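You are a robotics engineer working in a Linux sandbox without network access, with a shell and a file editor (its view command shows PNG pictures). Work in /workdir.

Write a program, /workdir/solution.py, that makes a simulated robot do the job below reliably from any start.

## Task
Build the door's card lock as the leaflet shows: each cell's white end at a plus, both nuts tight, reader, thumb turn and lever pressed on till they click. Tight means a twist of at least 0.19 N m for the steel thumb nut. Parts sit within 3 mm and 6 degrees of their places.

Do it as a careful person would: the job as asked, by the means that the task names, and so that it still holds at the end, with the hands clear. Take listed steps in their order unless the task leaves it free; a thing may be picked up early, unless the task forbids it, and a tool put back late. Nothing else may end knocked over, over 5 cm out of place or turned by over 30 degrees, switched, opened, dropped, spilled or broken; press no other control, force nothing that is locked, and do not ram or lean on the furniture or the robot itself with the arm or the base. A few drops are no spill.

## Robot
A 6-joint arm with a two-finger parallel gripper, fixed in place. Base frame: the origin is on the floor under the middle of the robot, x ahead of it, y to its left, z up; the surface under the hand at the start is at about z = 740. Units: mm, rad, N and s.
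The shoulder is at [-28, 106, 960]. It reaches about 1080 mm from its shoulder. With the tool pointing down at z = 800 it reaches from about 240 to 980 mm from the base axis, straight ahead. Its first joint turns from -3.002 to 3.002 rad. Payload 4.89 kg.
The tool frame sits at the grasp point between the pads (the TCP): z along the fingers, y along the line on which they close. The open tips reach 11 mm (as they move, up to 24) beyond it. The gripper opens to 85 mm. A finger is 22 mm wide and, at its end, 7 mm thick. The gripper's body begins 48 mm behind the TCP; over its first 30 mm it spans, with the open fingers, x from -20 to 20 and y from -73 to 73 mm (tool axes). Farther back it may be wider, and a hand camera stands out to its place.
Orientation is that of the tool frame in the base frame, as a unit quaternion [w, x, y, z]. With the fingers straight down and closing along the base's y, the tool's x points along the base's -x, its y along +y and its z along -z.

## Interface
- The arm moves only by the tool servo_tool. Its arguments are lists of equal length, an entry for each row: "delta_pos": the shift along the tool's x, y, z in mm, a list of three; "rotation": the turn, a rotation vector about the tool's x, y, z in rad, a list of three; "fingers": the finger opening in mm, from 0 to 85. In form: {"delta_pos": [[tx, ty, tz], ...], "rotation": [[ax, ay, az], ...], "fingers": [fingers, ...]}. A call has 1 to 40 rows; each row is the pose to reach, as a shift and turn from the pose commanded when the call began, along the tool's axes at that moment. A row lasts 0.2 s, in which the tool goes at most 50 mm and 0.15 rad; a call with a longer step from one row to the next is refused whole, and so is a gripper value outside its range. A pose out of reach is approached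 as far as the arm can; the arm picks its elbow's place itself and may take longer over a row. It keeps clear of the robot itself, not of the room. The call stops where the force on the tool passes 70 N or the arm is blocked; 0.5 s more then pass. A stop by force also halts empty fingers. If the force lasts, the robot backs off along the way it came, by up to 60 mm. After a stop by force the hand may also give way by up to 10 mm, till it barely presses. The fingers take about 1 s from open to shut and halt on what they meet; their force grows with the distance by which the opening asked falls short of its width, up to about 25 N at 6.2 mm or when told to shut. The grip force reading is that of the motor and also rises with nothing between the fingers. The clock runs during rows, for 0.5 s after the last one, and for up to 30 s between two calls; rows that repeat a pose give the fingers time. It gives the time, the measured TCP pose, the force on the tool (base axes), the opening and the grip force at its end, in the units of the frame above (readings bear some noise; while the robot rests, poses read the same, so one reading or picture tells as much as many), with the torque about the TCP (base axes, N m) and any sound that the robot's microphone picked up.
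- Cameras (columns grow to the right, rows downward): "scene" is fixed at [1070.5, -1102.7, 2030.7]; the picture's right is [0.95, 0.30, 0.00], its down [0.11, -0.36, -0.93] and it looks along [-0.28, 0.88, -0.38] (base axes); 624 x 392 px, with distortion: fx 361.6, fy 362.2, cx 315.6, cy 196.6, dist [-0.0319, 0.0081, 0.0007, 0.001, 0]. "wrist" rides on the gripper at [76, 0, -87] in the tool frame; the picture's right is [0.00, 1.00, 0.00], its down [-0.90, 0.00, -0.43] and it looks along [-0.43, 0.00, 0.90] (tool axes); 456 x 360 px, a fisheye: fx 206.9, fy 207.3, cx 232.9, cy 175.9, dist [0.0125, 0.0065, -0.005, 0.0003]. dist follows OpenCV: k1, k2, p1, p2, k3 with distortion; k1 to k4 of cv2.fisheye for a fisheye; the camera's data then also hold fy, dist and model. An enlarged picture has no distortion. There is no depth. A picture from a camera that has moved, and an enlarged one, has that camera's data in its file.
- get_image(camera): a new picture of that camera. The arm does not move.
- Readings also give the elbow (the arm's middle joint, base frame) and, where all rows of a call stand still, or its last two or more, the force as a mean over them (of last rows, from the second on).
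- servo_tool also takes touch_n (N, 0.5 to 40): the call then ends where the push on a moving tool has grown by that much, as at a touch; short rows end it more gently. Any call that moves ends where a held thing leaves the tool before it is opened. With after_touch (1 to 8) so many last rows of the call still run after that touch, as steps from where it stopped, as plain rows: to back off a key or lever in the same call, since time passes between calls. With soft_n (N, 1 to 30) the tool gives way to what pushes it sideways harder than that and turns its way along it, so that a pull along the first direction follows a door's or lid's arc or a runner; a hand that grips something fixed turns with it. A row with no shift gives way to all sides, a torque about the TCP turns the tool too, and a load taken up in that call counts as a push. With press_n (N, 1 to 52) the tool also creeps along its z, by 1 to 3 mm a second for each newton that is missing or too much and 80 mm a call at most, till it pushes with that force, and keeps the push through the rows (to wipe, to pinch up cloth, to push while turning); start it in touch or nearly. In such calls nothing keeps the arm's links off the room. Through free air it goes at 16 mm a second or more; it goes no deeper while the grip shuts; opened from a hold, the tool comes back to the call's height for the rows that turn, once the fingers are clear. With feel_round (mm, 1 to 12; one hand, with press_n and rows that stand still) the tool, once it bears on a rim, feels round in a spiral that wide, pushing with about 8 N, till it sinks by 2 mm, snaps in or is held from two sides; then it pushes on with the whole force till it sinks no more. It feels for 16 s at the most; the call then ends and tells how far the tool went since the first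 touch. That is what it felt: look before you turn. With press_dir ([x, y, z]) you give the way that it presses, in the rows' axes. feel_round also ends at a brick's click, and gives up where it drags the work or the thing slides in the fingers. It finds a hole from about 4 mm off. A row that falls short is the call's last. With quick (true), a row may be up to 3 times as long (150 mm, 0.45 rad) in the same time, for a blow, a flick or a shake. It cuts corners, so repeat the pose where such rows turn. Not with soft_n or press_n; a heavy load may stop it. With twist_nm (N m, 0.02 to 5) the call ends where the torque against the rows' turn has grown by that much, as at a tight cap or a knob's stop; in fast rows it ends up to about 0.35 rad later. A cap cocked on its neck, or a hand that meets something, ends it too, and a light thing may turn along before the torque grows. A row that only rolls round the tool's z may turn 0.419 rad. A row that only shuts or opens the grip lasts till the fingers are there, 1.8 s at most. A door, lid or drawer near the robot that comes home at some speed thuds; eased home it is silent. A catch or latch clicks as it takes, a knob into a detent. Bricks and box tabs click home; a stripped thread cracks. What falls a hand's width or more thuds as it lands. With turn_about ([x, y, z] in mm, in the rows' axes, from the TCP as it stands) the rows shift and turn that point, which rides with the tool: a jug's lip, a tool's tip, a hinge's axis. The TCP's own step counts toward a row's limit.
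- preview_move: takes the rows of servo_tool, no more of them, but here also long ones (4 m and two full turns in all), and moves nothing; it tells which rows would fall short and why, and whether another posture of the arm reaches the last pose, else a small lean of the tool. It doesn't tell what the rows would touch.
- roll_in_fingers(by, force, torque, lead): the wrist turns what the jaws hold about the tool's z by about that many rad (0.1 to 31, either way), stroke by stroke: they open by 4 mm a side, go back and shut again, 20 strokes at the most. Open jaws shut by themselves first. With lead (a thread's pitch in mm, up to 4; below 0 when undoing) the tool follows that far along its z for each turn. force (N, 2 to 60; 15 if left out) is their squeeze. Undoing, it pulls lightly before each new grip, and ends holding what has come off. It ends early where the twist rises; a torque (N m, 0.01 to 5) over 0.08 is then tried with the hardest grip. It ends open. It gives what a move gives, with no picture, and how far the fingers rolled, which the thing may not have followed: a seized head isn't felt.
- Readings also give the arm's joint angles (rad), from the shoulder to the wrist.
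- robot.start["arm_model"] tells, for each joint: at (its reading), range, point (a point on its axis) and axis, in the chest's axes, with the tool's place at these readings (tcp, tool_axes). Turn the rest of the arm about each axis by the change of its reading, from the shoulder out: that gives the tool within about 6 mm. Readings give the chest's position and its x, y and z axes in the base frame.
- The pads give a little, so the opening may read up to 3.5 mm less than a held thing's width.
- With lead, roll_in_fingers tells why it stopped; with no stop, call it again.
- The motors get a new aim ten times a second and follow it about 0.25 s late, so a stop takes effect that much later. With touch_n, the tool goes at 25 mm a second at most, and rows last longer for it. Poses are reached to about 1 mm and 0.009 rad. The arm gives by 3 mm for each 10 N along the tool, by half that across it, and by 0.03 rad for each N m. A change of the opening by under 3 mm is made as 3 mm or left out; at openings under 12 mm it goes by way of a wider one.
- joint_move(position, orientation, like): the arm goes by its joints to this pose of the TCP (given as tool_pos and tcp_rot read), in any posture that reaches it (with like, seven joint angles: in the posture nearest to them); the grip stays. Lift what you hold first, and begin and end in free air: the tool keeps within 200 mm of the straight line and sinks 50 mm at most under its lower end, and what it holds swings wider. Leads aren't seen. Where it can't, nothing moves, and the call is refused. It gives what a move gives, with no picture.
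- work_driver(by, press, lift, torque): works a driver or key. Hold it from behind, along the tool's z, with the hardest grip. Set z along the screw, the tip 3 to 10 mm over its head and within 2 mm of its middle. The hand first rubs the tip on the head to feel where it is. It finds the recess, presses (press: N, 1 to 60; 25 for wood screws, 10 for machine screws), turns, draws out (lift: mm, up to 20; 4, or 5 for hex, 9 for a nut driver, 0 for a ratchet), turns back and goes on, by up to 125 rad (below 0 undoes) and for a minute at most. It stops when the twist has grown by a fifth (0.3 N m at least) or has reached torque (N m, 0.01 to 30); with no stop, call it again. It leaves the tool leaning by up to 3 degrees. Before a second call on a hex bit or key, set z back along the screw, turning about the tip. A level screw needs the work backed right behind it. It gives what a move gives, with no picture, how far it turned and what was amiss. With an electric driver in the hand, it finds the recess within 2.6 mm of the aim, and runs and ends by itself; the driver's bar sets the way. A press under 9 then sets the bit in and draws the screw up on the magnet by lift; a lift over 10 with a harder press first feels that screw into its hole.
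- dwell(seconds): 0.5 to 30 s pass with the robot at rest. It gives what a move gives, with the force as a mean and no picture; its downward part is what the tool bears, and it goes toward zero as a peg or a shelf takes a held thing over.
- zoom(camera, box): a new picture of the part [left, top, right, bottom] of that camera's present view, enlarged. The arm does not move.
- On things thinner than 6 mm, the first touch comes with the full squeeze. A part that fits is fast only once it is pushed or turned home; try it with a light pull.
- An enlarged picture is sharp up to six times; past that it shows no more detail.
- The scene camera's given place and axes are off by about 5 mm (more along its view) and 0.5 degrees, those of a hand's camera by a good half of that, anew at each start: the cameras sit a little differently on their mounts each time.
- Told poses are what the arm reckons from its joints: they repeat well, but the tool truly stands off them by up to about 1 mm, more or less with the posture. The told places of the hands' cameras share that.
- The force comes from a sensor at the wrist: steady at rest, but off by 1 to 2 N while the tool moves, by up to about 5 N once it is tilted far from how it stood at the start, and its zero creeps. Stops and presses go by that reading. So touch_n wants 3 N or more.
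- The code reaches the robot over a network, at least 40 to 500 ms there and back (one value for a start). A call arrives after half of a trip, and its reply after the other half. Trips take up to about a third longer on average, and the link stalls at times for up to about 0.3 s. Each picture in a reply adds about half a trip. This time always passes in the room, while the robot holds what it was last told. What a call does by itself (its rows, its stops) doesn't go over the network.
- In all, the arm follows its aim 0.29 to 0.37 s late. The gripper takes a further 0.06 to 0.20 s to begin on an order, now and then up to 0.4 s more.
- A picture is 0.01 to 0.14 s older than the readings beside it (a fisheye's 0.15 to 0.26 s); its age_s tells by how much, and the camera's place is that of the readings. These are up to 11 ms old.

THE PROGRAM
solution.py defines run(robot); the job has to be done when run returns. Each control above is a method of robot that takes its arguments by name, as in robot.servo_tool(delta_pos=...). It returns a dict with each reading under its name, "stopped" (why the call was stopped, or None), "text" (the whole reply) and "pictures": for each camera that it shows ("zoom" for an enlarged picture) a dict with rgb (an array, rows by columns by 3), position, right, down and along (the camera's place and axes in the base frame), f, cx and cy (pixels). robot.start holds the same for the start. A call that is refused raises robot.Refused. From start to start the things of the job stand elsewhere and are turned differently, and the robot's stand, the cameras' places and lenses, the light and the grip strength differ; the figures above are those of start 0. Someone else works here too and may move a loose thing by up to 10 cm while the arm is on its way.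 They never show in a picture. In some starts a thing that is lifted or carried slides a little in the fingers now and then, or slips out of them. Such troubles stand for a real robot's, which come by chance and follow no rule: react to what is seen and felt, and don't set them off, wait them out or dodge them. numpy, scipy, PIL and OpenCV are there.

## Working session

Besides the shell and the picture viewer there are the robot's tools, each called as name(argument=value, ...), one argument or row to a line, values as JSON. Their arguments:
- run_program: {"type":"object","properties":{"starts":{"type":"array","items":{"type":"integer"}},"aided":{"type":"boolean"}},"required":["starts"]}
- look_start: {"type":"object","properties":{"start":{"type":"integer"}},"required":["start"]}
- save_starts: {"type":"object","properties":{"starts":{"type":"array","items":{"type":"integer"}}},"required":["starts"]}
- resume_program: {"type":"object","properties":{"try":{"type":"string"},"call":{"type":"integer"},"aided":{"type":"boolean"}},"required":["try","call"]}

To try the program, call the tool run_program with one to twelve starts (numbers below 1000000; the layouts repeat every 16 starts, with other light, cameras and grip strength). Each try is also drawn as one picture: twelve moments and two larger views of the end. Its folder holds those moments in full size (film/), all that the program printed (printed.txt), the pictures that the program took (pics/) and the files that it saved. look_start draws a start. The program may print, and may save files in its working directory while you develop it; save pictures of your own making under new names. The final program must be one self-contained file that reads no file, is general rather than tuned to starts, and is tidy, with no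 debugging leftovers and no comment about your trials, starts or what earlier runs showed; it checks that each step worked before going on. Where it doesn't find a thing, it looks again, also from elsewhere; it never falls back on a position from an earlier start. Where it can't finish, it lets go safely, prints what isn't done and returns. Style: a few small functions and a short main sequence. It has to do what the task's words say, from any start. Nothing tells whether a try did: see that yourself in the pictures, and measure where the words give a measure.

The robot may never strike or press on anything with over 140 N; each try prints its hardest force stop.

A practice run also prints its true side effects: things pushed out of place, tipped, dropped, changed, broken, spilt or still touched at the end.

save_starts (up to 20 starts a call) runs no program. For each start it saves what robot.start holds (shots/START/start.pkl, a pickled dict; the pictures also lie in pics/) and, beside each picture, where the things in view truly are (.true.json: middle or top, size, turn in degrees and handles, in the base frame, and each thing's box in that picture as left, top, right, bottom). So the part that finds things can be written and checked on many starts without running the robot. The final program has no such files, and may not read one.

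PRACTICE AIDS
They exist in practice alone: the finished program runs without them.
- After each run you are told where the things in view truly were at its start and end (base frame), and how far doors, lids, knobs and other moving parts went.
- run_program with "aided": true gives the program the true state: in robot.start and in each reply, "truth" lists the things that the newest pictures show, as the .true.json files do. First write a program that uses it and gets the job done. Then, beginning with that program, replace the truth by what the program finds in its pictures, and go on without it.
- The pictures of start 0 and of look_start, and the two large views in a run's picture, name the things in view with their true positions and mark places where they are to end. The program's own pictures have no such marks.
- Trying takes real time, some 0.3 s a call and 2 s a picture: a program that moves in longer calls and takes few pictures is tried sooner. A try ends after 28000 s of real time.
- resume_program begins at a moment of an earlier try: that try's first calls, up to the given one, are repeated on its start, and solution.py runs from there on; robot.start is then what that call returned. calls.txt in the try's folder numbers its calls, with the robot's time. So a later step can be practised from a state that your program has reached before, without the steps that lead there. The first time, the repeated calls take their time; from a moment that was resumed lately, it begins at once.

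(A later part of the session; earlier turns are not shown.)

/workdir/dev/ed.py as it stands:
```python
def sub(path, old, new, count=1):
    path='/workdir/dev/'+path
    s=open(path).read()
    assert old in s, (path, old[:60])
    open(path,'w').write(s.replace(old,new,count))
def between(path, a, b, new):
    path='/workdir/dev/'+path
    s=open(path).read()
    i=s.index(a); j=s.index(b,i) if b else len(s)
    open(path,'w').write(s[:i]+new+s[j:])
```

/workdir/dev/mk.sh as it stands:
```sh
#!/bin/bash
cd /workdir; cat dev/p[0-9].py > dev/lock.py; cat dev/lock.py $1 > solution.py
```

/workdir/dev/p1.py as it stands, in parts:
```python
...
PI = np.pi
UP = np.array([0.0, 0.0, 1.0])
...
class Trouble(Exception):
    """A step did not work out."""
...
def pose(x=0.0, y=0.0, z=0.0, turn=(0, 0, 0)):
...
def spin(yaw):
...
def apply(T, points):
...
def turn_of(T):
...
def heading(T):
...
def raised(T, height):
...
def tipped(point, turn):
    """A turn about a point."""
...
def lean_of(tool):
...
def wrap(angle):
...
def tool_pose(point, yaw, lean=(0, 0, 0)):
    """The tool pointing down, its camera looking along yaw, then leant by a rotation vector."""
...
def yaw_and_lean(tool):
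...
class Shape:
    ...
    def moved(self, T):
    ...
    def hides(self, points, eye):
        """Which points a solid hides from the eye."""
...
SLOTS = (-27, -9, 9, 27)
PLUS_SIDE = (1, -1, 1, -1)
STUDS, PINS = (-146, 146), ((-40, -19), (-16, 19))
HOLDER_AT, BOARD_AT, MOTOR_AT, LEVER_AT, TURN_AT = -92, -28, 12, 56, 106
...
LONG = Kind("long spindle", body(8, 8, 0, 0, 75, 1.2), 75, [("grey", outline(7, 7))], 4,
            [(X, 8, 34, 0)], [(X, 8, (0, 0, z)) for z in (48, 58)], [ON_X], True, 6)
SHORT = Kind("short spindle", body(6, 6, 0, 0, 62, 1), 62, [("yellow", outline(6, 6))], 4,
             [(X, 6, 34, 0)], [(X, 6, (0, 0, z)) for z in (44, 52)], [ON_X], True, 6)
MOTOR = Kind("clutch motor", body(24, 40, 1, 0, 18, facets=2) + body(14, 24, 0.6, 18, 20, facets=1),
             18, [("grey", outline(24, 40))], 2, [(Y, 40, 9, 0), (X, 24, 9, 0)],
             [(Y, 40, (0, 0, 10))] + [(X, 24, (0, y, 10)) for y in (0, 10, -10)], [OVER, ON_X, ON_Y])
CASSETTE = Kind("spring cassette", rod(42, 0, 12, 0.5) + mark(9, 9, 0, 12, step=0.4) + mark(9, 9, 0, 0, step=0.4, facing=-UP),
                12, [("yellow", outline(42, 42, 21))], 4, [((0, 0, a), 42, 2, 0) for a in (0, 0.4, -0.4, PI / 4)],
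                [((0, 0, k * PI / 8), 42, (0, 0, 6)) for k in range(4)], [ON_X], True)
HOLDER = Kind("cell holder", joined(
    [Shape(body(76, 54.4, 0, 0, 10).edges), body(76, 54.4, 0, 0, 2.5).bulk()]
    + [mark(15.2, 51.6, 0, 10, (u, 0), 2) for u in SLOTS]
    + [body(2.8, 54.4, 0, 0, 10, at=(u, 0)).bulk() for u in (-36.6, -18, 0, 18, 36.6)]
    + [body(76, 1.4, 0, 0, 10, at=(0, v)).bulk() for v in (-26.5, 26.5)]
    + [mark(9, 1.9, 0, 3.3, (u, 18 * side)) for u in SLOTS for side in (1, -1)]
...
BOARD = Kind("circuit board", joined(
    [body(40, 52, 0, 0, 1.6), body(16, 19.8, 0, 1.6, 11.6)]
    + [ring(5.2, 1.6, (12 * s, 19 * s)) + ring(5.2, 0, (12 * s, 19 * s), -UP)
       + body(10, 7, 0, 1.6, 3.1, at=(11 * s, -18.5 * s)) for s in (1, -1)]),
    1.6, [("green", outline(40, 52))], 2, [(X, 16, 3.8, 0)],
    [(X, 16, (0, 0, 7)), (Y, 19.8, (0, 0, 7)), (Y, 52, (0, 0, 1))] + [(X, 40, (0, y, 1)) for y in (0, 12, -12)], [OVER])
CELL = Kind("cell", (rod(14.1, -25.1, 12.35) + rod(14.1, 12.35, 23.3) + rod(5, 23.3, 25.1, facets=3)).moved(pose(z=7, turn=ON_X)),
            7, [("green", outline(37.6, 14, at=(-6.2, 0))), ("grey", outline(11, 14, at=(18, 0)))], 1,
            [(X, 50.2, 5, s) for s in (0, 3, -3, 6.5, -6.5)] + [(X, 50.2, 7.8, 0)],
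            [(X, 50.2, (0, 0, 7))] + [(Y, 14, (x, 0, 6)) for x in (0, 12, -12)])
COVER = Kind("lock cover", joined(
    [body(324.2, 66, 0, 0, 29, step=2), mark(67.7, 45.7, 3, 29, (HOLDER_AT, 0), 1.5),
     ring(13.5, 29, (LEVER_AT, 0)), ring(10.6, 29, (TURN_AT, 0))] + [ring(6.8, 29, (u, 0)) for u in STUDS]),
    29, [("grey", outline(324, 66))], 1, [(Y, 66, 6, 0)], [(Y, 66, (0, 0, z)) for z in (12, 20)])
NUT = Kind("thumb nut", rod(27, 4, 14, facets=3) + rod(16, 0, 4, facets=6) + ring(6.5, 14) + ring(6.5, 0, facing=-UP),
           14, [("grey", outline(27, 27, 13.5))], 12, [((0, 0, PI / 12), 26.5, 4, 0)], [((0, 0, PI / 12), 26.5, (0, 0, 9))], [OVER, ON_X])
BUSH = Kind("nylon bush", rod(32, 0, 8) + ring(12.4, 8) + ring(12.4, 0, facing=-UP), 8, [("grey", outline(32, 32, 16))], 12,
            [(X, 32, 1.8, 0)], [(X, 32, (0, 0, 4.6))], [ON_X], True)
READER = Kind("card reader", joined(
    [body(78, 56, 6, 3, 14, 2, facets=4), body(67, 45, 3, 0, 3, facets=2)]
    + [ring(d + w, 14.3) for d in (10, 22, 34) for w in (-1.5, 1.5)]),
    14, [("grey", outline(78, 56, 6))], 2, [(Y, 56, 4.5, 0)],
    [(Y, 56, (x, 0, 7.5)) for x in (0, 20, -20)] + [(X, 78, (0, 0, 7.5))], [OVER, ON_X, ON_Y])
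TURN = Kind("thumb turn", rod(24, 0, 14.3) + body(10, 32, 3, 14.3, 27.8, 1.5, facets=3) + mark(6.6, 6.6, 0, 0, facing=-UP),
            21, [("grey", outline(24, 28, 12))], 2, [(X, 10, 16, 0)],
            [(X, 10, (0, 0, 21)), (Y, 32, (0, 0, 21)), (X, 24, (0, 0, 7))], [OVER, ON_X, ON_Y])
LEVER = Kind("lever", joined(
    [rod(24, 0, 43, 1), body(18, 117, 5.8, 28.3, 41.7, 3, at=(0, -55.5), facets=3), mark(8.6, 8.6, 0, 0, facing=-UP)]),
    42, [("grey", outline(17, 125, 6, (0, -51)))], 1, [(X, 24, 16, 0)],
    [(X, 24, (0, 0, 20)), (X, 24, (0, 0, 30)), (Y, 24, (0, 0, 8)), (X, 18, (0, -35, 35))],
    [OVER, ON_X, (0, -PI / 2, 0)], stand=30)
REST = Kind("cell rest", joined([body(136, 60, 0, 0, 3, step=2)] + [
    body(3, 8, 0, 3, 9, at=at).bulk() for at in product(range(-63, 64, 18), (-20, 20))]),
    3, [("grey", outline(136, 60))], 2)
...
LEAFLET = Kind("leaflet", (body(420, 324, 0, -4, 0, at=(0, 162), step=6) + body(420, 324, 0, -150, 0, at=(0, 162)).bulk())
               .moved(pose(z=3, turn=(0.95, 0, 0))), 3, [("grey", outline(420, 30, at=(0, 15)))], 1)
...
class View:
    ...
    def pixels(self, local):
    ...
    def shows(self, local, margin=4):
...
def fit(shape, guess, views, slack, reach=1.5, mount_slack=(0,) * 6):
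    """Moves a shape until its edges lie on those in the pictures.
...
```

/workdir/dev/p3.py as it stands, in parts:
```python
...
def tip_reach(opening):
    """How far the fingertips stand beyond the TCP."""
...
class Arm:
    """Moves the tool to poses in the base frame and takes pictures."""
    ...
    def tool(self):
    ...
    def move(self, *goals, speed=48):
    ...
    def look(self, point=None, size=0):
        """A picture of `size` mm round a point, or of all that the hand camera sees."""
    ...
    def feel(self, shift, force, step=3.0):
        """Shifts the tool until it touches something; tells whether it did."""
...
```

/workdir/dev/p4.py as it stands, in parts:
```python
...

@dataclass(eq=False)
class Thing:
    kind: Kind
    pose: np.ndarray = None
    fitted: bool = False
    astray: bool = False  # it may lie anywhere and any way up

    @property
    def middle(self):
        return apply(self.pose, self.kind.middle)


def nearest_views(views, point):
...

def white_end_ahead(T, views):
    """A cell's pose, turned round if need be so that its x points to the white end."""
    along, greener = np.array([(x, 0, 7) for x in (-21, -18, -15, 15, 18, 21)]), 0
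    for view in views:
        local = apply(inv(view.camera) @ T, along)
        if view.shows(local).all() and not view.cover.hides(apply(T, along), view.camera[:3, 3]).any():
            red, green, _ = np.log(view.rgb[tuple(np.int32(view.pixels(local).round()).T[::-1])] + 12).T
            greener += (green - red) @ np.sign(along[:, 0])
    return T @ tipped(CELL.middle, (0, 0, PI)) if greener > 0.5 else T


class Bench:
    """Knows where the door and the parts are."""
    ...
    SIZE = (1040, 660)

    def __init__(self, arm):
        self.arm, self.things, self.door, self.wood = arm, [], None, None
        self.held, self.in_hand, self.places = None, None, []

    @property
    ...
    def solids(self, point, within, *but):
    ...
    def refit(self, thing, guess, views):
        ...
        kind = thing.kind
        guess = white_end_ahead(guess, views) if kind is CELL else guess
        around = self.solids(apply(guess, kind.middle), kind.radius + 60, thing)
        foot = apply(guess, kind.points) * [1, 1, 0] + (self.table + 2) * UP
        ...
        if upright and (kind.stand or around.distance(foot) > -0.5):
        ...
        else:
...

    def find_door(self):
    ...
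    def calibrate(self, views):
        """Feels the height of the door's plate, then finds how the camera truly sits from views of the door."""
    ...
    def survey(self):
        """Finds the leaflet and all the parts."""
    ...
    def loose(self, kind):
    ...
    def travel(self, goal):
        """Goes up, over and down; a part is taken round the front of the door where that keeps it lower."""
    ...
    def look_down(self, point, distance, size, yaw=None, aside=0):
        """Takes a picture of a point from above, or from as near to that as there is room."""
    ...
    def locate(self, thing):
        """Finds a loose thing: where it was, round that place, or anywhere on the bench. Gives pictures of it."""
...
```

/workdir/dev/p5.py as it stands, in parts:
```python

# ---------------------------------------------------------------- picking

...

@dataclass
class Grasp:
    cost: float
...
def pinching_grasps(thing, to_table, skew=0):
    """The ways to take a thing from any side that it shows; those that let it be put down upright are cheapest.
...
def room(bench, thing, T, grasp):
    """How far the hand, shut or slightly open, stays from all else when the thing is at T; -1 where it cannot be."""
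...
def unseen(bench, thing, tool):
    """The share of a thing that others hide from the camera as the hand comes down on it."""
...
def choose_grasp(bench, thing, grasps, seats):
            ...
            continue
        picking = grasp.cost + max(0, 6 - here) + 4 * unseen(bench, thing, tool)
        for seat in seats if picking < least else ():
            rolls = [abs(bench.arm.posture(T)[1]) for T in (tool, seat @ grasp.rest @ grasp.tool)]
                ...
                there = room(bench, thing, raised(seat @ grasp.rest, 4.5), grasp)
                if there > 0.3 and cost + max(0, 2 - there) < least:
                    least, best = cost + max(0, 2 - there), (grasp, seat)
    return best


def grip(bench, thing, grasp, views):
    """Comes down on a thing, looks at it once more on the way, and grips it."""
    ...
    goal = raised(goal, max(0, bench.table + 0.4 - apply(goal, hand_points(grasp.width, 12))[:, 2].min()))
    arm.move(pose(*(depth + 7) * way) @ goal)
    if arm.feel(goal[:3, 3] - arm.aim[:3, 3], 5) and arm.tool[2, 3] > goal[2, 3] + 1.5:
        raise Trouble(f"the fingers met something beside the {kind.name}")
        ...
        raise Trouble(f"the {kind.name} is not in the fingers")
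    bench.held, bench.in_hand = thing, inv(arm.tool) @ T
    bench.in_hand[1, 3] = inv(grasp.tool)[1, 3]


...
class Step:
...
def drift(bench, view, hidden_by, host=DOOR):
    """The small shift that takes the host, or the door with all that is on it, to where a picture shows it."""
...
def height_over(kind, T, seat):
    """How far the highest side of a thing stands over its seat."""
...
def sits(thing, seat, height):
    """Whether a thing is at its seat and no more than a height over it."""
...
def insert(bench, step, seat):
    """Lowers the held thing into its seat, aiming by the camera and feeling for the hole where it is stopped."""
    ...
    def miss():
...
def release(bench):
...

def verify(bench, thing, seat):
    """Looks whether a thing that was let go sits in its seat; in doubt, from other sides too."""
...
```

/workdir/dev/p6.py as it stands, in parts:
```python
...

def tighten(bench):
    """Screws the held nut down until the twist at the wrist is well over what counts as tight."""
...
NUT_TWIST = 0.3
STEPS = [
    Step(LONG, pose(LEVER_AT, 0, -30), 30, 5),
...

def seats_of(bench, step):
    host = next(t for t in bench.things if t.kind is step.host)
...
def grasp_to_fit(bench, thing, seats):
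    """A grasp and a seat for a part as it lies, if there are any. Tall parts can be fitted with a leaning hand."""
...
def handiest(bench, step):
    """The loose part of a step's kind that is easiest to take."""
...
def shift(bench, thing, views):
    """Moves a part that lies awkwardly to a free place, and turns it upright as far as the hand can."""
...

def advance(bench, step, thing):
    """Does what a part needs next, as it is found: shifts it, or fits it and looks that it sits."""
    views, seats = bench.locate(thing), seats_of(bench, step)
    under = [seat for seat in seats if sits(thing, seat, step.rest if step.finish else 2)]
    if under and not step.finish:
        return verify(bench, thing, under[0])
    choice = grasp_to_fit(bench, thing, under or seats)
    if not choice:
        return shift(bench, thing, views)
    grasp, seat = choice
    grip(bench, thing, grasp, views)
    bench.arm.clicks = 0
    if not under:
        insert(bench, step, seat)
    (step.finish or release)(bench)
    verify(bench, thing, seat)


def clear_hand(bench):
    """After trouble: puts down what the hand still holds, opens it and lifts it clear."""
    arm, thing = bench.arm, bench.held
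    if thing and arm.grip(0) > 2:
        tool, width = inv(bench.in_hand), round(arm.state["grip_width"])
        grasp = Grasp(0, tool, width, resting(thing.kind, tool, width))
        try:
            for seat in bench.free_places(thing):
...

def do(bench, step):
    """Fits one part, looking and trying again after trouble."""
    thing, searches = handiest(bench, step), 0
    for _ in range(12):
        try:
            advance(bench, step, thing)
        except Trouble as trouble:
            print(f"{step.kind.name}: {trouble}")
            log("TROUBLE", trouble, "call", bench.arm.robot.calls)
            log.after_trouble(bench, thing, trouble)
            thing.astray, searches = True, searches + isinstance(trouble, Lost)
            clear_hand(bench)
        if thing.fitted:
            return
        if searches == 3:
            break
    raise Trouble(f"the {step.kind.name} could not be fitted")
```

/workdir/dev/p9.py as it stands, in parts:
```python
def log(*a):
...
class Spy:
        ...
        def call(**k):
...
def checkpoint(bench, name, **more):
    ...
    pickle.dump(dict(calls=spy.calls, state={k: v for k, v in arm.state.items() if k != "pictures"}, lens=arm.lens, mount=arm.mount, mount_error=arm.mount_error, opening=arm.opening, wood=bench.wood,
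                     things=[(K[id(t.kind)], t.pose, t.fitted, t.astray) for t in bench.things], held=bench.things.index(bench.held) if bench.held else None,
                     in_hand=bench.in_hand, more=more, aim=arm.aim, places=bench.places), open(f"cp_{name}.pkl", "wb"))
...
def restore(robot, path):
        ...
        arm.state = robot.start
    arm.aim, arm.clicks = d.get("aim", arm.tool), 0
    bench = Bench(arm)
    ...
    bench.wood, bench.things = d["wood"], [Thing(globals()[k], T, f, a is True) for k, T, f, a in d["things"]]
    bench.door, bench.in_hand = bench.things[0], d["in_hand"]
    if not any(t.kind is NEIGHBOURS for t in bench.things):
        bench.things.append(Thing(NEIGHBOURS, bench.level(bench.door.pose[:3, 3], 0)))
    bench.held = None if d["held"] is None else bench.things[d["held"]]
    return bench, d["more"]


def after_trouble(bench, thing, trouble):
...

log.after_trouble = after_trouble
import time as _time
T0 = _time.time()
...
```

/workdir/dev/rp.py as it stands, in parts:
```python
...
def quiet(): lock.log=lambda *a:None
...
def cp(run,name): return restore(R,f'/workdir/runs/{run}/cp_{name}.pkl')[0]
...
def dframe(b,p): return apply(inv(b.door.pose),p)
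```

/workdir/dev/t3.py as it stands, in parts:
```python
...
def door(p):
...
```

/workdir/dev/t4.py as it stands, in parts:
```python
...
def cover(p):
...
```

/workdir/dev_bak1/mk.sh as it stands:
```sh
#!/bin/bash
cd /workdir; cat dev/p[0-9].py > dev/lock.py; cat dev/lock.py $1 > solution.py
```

```bash
cd /workdir/dev; python - <<'E'
from ed import *
between('p4.py','def white_end_ahead','class Bench','''def whiter_ahead(T, views):
    """By how much a cell at T looks whiter at its x end, and greener at the other."""
    along, total = np.array([(x, y, 7) for x in (-21, -18, -15, 15, 18, 21) for y in (-2, 2)]), 0
    for view in views:
        local = apply(inv(view.camera) @ T, along)
        if view.shows(local).all() and not view.cover.hides(apply(T, along), view.camera[:3, 3]).any():
            red, green, _ = np.log(view.rgb[tuple(np.int32(view.pixels(local).round()).T[::-1])] + 12).T
            total += (red - green) @ np.sign(along[:, 0]) / 6
    return total


''')
sub('p4.py','''        guess = white_end_ahead(guess, views) if kind is CELL else guess
''','''        if kind is CELL and whiter_ahead(guess, views) < -0.17:
            guess = guess @ tipped(CELL.middle, (0, 0, PI))
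''')
sub('p4.py','''    fitted: bool = False
    astray: bool = False  # it may lie anywhere and any way up
''','''    fitted: object = None  # the step that put it on the door
    astray: bool = False   # it may lie anywhere and any way up
''')
sub('p5.py','''@dataclass
class Step:''','''@dataclass(eq=False)
class Step:''')
between('p5.py','def verify(',None,'''def seated(bench, thing, seat, view=None):
    """Looks whether a thing sits in its seat; in doubt, from other sides too."""
    arm, kind = bench.arm, thing.kind
    middle, size, yaw = apply(seat, kind.middle), 2 * kind.radius + 60, yaw_and_lean(arm.tool)[0]
    around = bench.solids(middle, 100, thing).moved(inv(seat))
    views = []
    for turn in (0, 1.6, -1.6):
        view = bench.look_down(middle, max(190, size), size, yaw + turn) if turn else view or arm.look(middle, size)
        view.camera = inv(drift(bench, view, kind.shape.moved(seat))) @ view.camera
        views.append(view)
        slack = (1, 1, 2, 0.002 if kind is CELL else 0.05, 0.05, 0.05)
        best = max(fit(kind.shape + around, seat @ spin(way), views, slack, 3) for way in ((0, 0.17, -0.17) if kind is NUT else (0,)))
        thing.pose, miss = best.pose, inv(seat) @ best.pose
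        log("   verify", kind.name, best.support, miss[:3, 3], np.degrees(turn_of(miss)), height_over(kind, thing.pose, seat), whiter_ahead(seat, views) if kind is CELL else "")
        right_way = kind is not CELL or whiter_ahead(seat, views) > 0.2
        if best.support > 0.45 and right_way and sits(thing, seat, 1.2 + 0.5 * len(views) + kind.radius / 100):
            thing.pose = seat @ pose(*miss[:2, 3]) @ spin(heading(miss))
            return True
    return False
''')
between('p6.py','def tighten','# ------------------','''def tighten(bench, nut):
    """Screws the held nut down until the twist at the wrist is well over what counts as tight."""
    arm = bench.arm
    start, stopped = arm.tool[2, 3], None
    nut.pose, bench.held, arm.opening = arm.tool @ bench.in_hand, None, 40.0
    for _ in range(6):
        stopped = arm.call("roll_in_fingers", by=31, force=15, torque=NUT_TWIST, lead=1)
        log("   rolled", start - arm.tool[2, 3], arm.state["text"].split("fingers rolled")[-1].replace("\\n", " "))
        if stopped or start - arm.tool[2, 3] > 8:
            break
    arm.move(raised(arm.aim, 45), speed=25)
    if "torque asked" not in (stopped or ""):
        raise Trouble("the nut does not come tight")


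def press_home(bench, thing):
    """Lets a part go and presses on its top with the shut fingertips, ever harder, until it clicks."""
    arm = bench.arm
    if bench.held:
        release(bench)
    if not arm.clicked:
        top = apply(thing.pose, [0, 0, thing.kind.height]) + tip_reach(0) * UP
        arm.grip(0)
        bench.travel(tool_pose(top + 8 * UP, yaw_and_lean(arm.tool)[0]))
        arm.feel(-12 * UP, 4, 1.5)
        for force in (14, 22, 30, 36):
            if not arm.clicked:
                arm.feel(-(force / 3 + 5) * UP, force, 0.7)
                log("   pressed", force, arm.clicked, arm.tool[2, 3] - top[2], arm.state["force"])
        arm.move(raised(arm.aim, 40), speed=25)
        arm.grip(70)
    if not arm.clicked:
        raise Trouble(f"the {thing.kind.name} does not click")


''')
between('p6.py','STEPS = [','def seats_of','''INSIDE = [
    Step(LONG, pose(LEVER_AT, 0, -30), 30, 5),
    Step(SHORT, pose(TURN_AT, 0, -30), 30, 5),
    Step(MOTOR, pose(MOTOR_AT, 0, -6.8), 7, 3),
    Step(CASSETTE, pose(LEVER_AT), 45, 5),
    Step(HOLDER, pose(HOLDER_AT, 0, -6.8), 7, 4.5),
    Step(BOARD, pose(BOARD_AT, 0, 3.2), 8, 3),
    *[Step(CELL, pose(u, 0, 3.1) @ spin(side * PI / 2), 7, 4.5, host=HOLDER, nudges=(0.3, 1, -0.3, 0.6, 1.5, 0, -0.9, 2, -1.5))
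      for u, side in zip(SLOTS, PLUS_SIDE)],
]
OUTSIDE = [
    Step(COVER, pose(z=-10), 29, 4),
    *[Step(NUT, pose(u, 0, 19), 13, 9, tighten) for u in STUDS],
    Step(BUSH, pose(LEVER_AT, 0, 19), 26, 5),
    Step(READER, pose(HOLDER_AT, 0, 16), 3, 2.1, press_home),
    Step(TURN, pose(TURN_AT, 0, 19), 13, 4, press_home),
    Step(LEVER, pose(LEVER_AT, 0, 27), 18, 4, press_home),
]


''')
between('p6.py','def advance','def clear_hand','''def advance(bench, step, thing):
    """Does what a part needs next, as it is found: shifts it, or fits it and looks that it sits."""
    views, seats = bench.locate(thing), seats_of(bench, step)
    under = [seat for seat in seats if sits(thing, seat, step.rest if step.finish else 2)]
    if under and step.finish is not tighten:
        seat = under[0]
    else:
        choice = grasp_to_fit(bench, thing, under or seats)
        if not choice:
            return shift(bench, thing, views)
        grasp, seat = choice
        grip(bench, thing, grasp, views)
        if not under:
            bench.arm.clicked = False
            insert(bench, step, seat)
    if step.finish:
        step.finish(bench, thing)
    elif bench.held:
        release(bench)
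    if not seated(bench, thing, seat):
        raise Trouble(f"the {thing.kind.name} does not sit in its place")
    thing.fitted = step


''')
between('p6.py','def do(',None,'''def do(bench, step):
    """Fits one part, looking and trying again after trouble."""
    thing, searches, troubled = handiest(bench, step), 0, False
    bench.arm.clicked = False
    for _ in range(14):
        try:
            if troubled:
                clear_hand(bench)
            troubled = False
            advance(bench, step, thing)
        except Trouble as trouble:
            print(f"{step.kind.name}: {trouble}")
            log("TROUBLE", trouble, "call", bench.arm.robot.calls)
            log.after_trouble(bench, thing, trouble)
            thing.astray, troubled, searches = True, True, searches + isinstance(trouble, Lost)
        if thing.fitted:
            return log.after_step(bench, step)
        if searches == 3:
            break
    raise Trouble(f"the {step.kind.name} could not be fitted")


def undone(bench, steps):
    return [step for step in steps if not any(t.fitted is step for t in bench.things)]


def audit(bench, steps):
    """Looks again at the parts of these steps; one that has left its seat counts as loose again."""
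    views = [bench.look_down(apply(bench.door.pose, [u, 0, 0]), 220, 150) for u in (HOLDER_AT, BOARD_AT + 20, TURN_AT - 25)]
    for thing in [t for t in bench.things if t.fitted in steps]:
        seat = min(seats_of(bench, thing.fitted), key=lambda seat: norm(seat - thing.pose))
        if not seated(bench, thing, seat, nearest_views(views, thing.middle)[0]):
            print(f"{thing.kind.name}: it has left its place")
            log("TROUBLE audit", thing.kind.name, "call", bench.arm.robot.calls)
            thing.fitted, thing.astray = None, True


def build(bench):
    """Fits the inner parts, makes sure of them before the cover hides them, and fits the outer parts."""
    for _ in range(3):
        for step in undone(bench, INSIDE):
            do(bench, step)
        audit(bench, INSIDE)
        if not undone(bench, INSIDE):
            break
    else:
        raise Trouble("the inner parts do not stay in their places")
    for step in undone(bench, OUTSIDE):
        do(bench, step)


def withdraw(bench):
    """Leaves the hand empty, open and well over the work."""
    try:
        if bench.held:
            clear_hand(bench)
        bench.arm.grip(min(85, max(bench.arm.opening, bench.arm.state["grip_width"] + 6)))
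        bench.arm.move(raised(bench.arm.aim, 80), speed=25)
    except Trouble as trouble:
        print(trouble)


def run(robot):
    bench = Bench(Arm(robot))
    try:
        bench.calibrate(bench.find_door())
        bench.survey()
        build(bench)
    except Trouble as trouble:
        print(f"Stopped: {trouble}.")
    withdraw(bench)
    missing = [step.kind.name for step in undone(bench, INSIDE + OUTSIDE)]
    print(f"Not fitted: {', '.join(missing)}." if missing else "The lock is built.")
''')
sub('p9.py','''things=[(K[id(t.kind)], t.pose, t.fitted, t.astray) for t in bench.things]''','''things=[(K[id(t.kind)], t.pose, ("step", STEPS.index(t.fitted)) if t.fitted in STEPS else t.fitted, t.astray) for t in bench.things]''')
sub('p9.py','''arm.aim, arm.clicks = d.get("aim", arm.tool), 0''','''arm.aim, arm.clicked = d.get("aim", arm.tool), False''')
sub('p9.py','''    bench.door, bench.in_hand = bench.things[0], d["in_hand"]
''','''    bench.door, bench.in_hand = bench.things[0], d["in_hand"]
    for t in bench.things[1:]:
        if isinstance(t.fitted, tuple):
            t.fitted = STEPS[t.fitted[1]]
        elif t.fitted:
            t.fitted = min((s for s in STEPS if s.kind is t.kind), key=lambda s: norm(seats_of(bench, s)[0][:3, 3] - t.pose[:3, 3]))
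''')
sub('p9.py','''log.after_trouble = after_trouble
''','''def after_step(bench, step):
    seat = seats_of(bench, step)[0]
    mid = apply(seat, step.kind.middle)
    near = [t for t in bench.arm.robot.truth or [] if step.kind.name.split()[-1] in t["name"] and "holder" not in t["name"].replace(step.kind.name, "") and "rest" not in t["name"]]
    if near:
        t = min(near, key=lambda t: norm(np.subtract(t["centre"], mid)))
        log("TRUTH", step.kind.name, (np.subtract(t["centre"], mid) @ bench.door.pose[:3, :3]).round(1), "yaw", round(np.degrees(wrap(np.radians(t["yaw"]) - heading(seat)))), "tilt", t["tilt"])
    log("cpu", _time.process_time(), _time.time() % 10000)
    checkpoint(bench, f"{STEPS.index(step) + 1}")


class DevAbort(Exception):
    pass


import time as _time
STEPS = INSIDE + OUTSIDE
log.after_trouble, log.after_step = after_trouble, after_step
''')
open('/workdir/dev/e6.py','w').write('''

def finish(bench):
    try:
        build(bench) if undone(bench, INSIDE) else [do(bench, step) for step in undone(bench, OUTSIDE)]
        log("ALL DONE", bench.arm.state["clock"], bench.arm.robot.calls)
    except Trouble as t:
        log("GAVE UP", t)
    withdraw(bench)
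    checkpoint(bench, "end")


def run(robot):
    bench = Bench(Arm(Spy(robot)))
    bench.calibrate(bench.find_door())
    bench.survey()
    checkpoint(bench, "0")
    finish(bench)
''')
E
./mk.sh dev/e6.py; cat t17.py; OMP_NUM_THREADS=1 python - <<'E'
from rp import *
quiet()
for run in ['030_start12','030_start9','030_start8','030_start10','030_start11']:
    for k in (6,7,8,9):
        b=cp(run,k); step=lock.STEPS[k]
        t0=time.time(); th=handiest(b,step); ch=grasp_to_fit(b,th,seats_of(b,step))
        if ch:
            g,seat=ch
            tip=apply(inv(b.door.pose)@seat@g.tool,[0,0,tip_reach(50)])-dframe(b,seat[:3,3])
            print(run,k,'cost',round(g.cost,2),'tip u',tip.round(1),'lean',round(lean_of(g.tool),2),'rooms',round(room(b,th,th.pose,g),1),round(room(b,th,raised(seat,4.5),g),1),round(time.time()-t0,1))
        else: print(run,k,None)
E
```

```text
import sys,time,glob; sys.path.insert(0,'/workdir/dev')
from lock import *
import lock
lock.log=lambda *a:None
np.set_printoptions(precision=2,suppress=True,linewidth=200)
class R: start={}; Refused=Exception
for run in sys.argv[1:]:
    b,_=restore(R,f'/workdir/runs/{run}/cp_0.pkl')
    out=[]
    for st in STEPS:
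        t0=time.time()
        th=handiest(b,st); seats=seats_of(b,st)
        c=grasp_to_fit(b,th,seats)
        if not c:
            c2=grasp_to_shift(b,th)
            if not c2: out.append(f'{st.kind.name}: NONE'); c=(None,seats[0])
            else:
                out.append(f'{st.kind.name}: shift w{c2[0].width} lean {lean_of(th.pose@c2[0].tool):.2f} rest {norm(turn_of(c2[0].rest)):.2f} room {room(b,th,th.pose,c2[0]):.1f} t {time.time()-t0:.1f}')
                th.pose=c2[1]; c=grasp_to_fit(b,th,seats)
                if not c: out.append('THEN NONE'); c=(None,seats[0])
        elif c[0].cost>0.01 or room(b,th,th.pose,c[0])<3: out.append(f'{st.kind.name}: cost {c[0].cost:.1f} lean {lean_of(th.pose@c[0].tool):.2f} room {room(b,th,th.pose,c[0]):.1f} t {time.time()-t0:.1f}')
        th.pose,th.fitted=c[1],True
    print(run,' | '.join(out),flush=True)
030_start12 6 cost 1.2 tip u [-3.5 -0.   6.3] lean 0.12 rooms 10.2 2.6 5.1
030_start12 7 cost 1.2 tip u [3.5 0.  6.3] lean 0.12 rooms 10.2 2.6 3.1
030_start12 8 cost 2.4 tip u [6.8 0.  7.6] lean 0.24 rooms 9.5 2.6 2.1
030_start12 9 cost 3.3 tip u [0.5 0.  7.6] lean 0.24 rooms 0.9 0.5 2.8
030_start9 6 cost 0.0 tip u [0. 0. 5.] lean 0.0 rooms 13.2 2.6 0.4
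030_start9 7 cost 0.3 tip u [3. 0. 5.] lean 0.0 rooms 11.0 2.5 0.6
030_start9 8 cost 0.0 tip u [0. 0. 5.] lean 0.0 rooms 20.1 0.9 0.5
030_start9 9 cost 1.2 tip u [3.5 0.  6.3] lean 0.12 rooms 31.0 2.6 0.1
030_start8 6 cost 0.0 tip u [0. 0. 5.] lean 0.0 rooms 15.4 2.6 9.7
030_start8 7 cost 15.1 tip u [-6.8 -0.  10.4] lean 0.24 rooms 1.0 3.5 13.9
030_start8 8 cost 21.1 tip u [ 6.8  0.  11.9] lean 0.24 rooms 1.4 6.9 8.3
030_start8 9 None
030_start10 6 cost 0.0 tip u [0. 0. 5.] lean 0.0 rooms 14.3 2.6 2.0
030_start10 7 cost 1.2 tip u [6.5 0.  5. ] lean 0.0 rooms 3.6 2.6 4.9
030_start10 8 None
030_start10 9 None
030_start11 6 cost 0.0 tip u [-0.  0.  5.] lean 0.0 rooms 15.8 2.6 4.1
030_start11 7 cost 0.0 tip u [0. 0. 5.] lean 0.0 rooms 9.3 1.3 2.5
030_start11 8 cost 0.3 tip u [3. 0. 5.] lean 0.0 rooms 29.4 2.6 2.5
030_start11 9 cost 0.3 tip u [3. 0. 5.] lean 0.0 rooms 0.6 2.6 2.3
```

```bash
cd /workdir/dev; python - <<'E'
from ed import *
sub('p5.py','''                if there > 0.3 and cost + max(0, 2 - there) < least:
                    least, best = cost + max(0, 2 - there), (grasp, seat)''','''                if there > 1.2 and cost + 3 * max(0, 2.4 - there) < least:
                    least, best = cost + 3 * max(0, 2.4 - there), (grasp, seat)''')
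sub('t17.py','''    for st in STEPS:''','''    for st in lock.STEPS:''')
sub('t17.py','''elif c[0].cost>0.01 or room(b,th,th.pose,c[0])<3: out.append(f'{st.kind.name}: cost {c[0].cost:.1f} lean {lean_of(th.pose@c[0].tool):.2f} room {room(b,th,th.pose,c[0]):.1f} t {time.time()-t0:.1f}')''','''elif c[0].cost>1.3 or room(b,th,th.pose,c[0])<3 or room(b,th,raised(c[1],4.5),c[0])<2.3: out.append(f'{st.kind.name}: cost {c[0].cost:.1f} lean {lean_of(th.pose@c[0].tool):.2f} room {room(b,th,th.pose,c[0]):.1f}/{room(b,th,raised(c[1],4.5),c[0]):.1f} t {time.time()-t0:.0f}')''')
sub('t17.py','''th.pose,th.fitted=c[1],True''','''th.pose,th.fitted=c[1],st''')
E
./mk.sh dev/e6.py; (OMP_NUM_THREADS=1 python t17.py 030_start6 030_start8 030_start9 029_start0 029_start4 > /tmp/a.txt &  OMP_NUM_THREADS=1 python t17.py 030_start10 030_start11 030_start12 029_start1 029_start5 > /tmp/b.txt; wait); cat /tmp/a.txt /tmp/b.txt
```

```text
030_start6 cell holder: cost 0.0 lean 0.00 room 25.3/1.7 t 1 | cell: cost 6.3 lean 0.08 room 0.9/3.7 t 12 | cell: shift w14 lean 0.00 rest 0.00 room 5.6 t 7.9
030_start8 cell holder: cost 0.0 lean 0.00 room 22.9/1.7 t 1 | cell: cost 15.1 lean 0.24 room 1.0/3.3 t 17 | cell: cost 21.1 lean 0.25 room 1.4/6.9 t 11 | cell: shift w14 lean 0.13 rest 0.00 room 50.4 t 5.2
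030_start9 short spindle: cost 2.4 lean 0.24 room 9.9/6.5 t 0 | clutch motor: shift w24 lean 0.13 rest 0.00 room 7.1 t 3.9 | cell holder: cost 0.0 lean 0.00 room 26.0/1.7 t 1 | lever: cost 2.4 lean 0.24 room 8.0/8.3 t 0
029_start0 short spindle: cost 2.4 lean 0.24 room 9.9/6.5 t 0 | cell holder: cost 0.0 lean 0.00 room 10.4/1.7 t 1 | cell: cost 9.3 lean 0.24 room 8.9/1.7 t 7 | cell: shift w14 lean 0.52 rest 0.00 room 3.4 t 12.2 | cell: shift w14 lean 0.19 rest 0.00 room 0.6 t 20.7 | lever: cost 2.4 lean 0.24 room 8.0/8.3 t 0
029_start4 short spindle: cost 2.4 lean 0.24 room 2.2/6.5 t 0 | cell holder: cost 0.0 lean 0.00 room 59.6/1.7 t 1 | cell: cost 2.4 lean 0.12 room 13.0/1.9 t 5 | cell: shift w50.2 lean 0.52 rest 0.00 room 17.7 t 6.1 | cell: NONE | lever: cost 2.2 lean 0.26 room 8.0/8.0 t 0
030_start10 clutch motor: shift w24 lean 0.00 rest 0.00 room 7.3 t 3.8 | cell holder: cost 0.0 lean 0.00 room 15.0/1.7 t 1 | cell: shift w14 lean 0.13 rest 0.00 room 25.0 t 4.3 | cell: shift w50.2 lean 0.52 rest 0.00 room 22.2 t 4.5
030_start11 short spindle: cost 2.4 lean 0.24 room 2.2/6.5 t 0 | cell holder: cost 0.0 lean 0.00 room 25.4/1.7 t 1 | cell: cost 0.3 lean 0.02 room 0.6/2.6 t 3 | lever: cost 2.2 lean 0.26 room 8.0/8.0 t 1
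030_start12 long spindle: cost 2.4 lean 0.24 room 9.5/8.4 t 0 | short spindle: cost 2.2 lean 0.26 room 10.3/12.1 t 1 | cell holder: cost 0.0 lean 0.00 room 41.8/1.7 t 1 | cell: cost 2.1 lean 0.12 room 9.6/1.9 t 10 | cell: cost 2.7 lean 0.25 room 0.7/2.6 t 12 | cell: cost 2.1 lean 0.13 room 1.0/2.6 t 3 | lever: cost 2.2 lean 0.26 room 18.6/26.4 t 1
029_start1 spring cassette: shift w42 lean 0.39 rest 0.00 room 19.6 t 3.4 | cell holder: cost 0.0 lean 0.00 room 19.5/1.7 t 1 | cell: shift w50.2 lean 0.39 rest 0.00 room 32.0 t 3.2 | cell: shift w14 lean 0.65 rest 0.00 room 3.6 t 3.8 | nylon bush: shift w32 lean 0.00 rest 0.00 room 2.0 t 17.2
029_start5 spring cassette: shift w42 lean 0.52 rest 0.00 room 4.0 t 3.7 | cell holder: shift w54.4 lean 0.52 rest 0.00 room 0.6 t 10.0 | circuit board: cost 0.0 lean 0.00 room 2.7/5.3 t 1 | cell: cost 0.3 lean 0.03 room 0.9/2.6 t 9 | cell: cost 7.8 lean 0.12 room 2.3/1.5 t 13 | cell: shift w50.2 lean 0.39 rest 0.00 room 0.7 t 4.0 | lever: cost 2.4 lean 0.24 room 8.0/8.3 t 0
```

```bash
cd /workdir/dev; python - <<'E'
from ed import *
sub('p4.py','''        self.held, self.in_hand, self.places = None, None, []
''','''        self.held, self.in_hand = None, None
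        self.places, self.snags = [], []  # where parts lay at first; tool poses at which a grip went wrong
''')
sub('p5.py','''        picking = grasp.cost + max(0, 6 - here) + 4 * unseen(bench, thing, tool)
''','''        snags = sum(norm((tool - other) * [15, 15, 15, 1]) < 5 for other in bench.snags)
        picking = grasp.cost + max(0, 6 - here) + 4 * unseen(bench, thing, tool) + 10 * snags
''')
sub('p5.py','''    arm.move(pose(*(depth + 7) * way) @ goal)
''','''    bench.snags.append(goal)
    arm.move(pose(*(depth + 7) * way) @ goal)
''')
sub('p5.py','''    bench.held, bench.in_hand = thing, inv(arm.tool) @ T
''','''    bench.snags.pop()
    bench.held, bench.in_hand = thing, inv(arm.tool) @ T
''')
E
./mk.sh dev/e6.py; OMP_NUM_THREADS=1 python - <<'E'
from rp import *
quiet()
b=cp('029_start4',0)
for t in b.things:
    if t.kind in (CELL,REST,LEAFLET,COVER,READER,HOLDER): print(t.kind.name,dframe(b,t.middle).round(1),round(np.degrees(heading(t.pose)-heading(b.door.pose))),'tilt',round(np.degrees(np.arccos(min(1,t.pose[2,2]))),1),'R',round(norm((t.middle-b.arm.AXIS)[:2])),'bearing',round(np.degrees(np.arctan2(*(t.middle-b.arm.AXIS)[1::-1])-heading(b.door.pose))))
for th in b.loose(CELL):
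    for skew in (0,0.18,-0.18,0.33,-0.33):
        gs=pinching_grasps(th,True,skew); r=[room(b,th,th.pose,g) for g in gs]
        print(dframe(b,th.middle).round(),skew,len(gs),'best room',round(max(r),1), sum(x>0.5 for x in r))
        if max(r)>3: break
E
ls ../runs/029_start4/cp_*; grep -E "SHIFT|TROUBLE" ../runs/029_start4/log.txt
```

```text
leaflet [ -2.7 208.8  83.7] 0 tilt 0.1 R 1033 bearing 87
lock cover [  -5.4 -198.3  -35.4] 1 tilt 0.2 R 626 bearing 86
card reader [ 270.  -223.7  -43. ] 94 tilt 0.0 R 678 bearing 62
cell holder [-338.8 -221.3  -45. ] 1 tilt 0.0 R 668 bearing 116
cell rest [-281.8  -37.8  -48.6] 3 tilt 0.1 R 819 bearing 107
cell [-399.6   41.9  -42.9] 208 tilt 0.0 R 933 bearing 112
cell [-304.3  156.6  -42.9] 191 tilt 0.0 R 1012 bearing 105
cell [-226.8  -31.9  -45. ] 201 tilt 5.8 R 811 bearing 103
cell [-262.1   51.7  -42.9] -71 tilt 0.0 R 900 bearing 104
[-400.   42.  -43.] 0 1224 best room 14.9 30
[-304.  157.  -43.] 0 1224 best room 18.9 6
[-227.  -32.  -45.] 0 1224 best room -0.5 0
[-227.  -32.  -45.] 0.18 1224 best room -0.5 0
[-227.  -32.  -45.] -0.18 1224 best room -0.6 0
[-227.  -32.  -45.] 0.33 1224 best room -0.2 0
[-227.  -32.  -45.] -0.33 1224 best room -0.8 0
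[-262.   52.  -43.] 0 1224 best room 35.3 170
../runs/029_start4/cp_0.pkl
../runs/029_start4/cp_1.pkl
../runs/029_start4/cp_10.pkl
../runs/029_start4/cp_2.pkl
../runs/029_start4/cp_3.pkl
../runs/029_start4/cp_4.pkl
../runs/029_start4/cp_5.pkl
../runs/029_start4/cp_6.pkl
../runs/029_start4/cp_7.pkl
../runs/029_start4/cp_8.pkl
../runs/029_start4/cp_9.pkl
../runs/029_start4/cp_trouble234.pkl
../runs/029_start4/cp_trouble288.pkl
SHIFT cell [-254.17 -113.97  -49.94]
TROUBLE there is no way to take the cell call 234
TROUBLE the cell does not go into its place call 288
```

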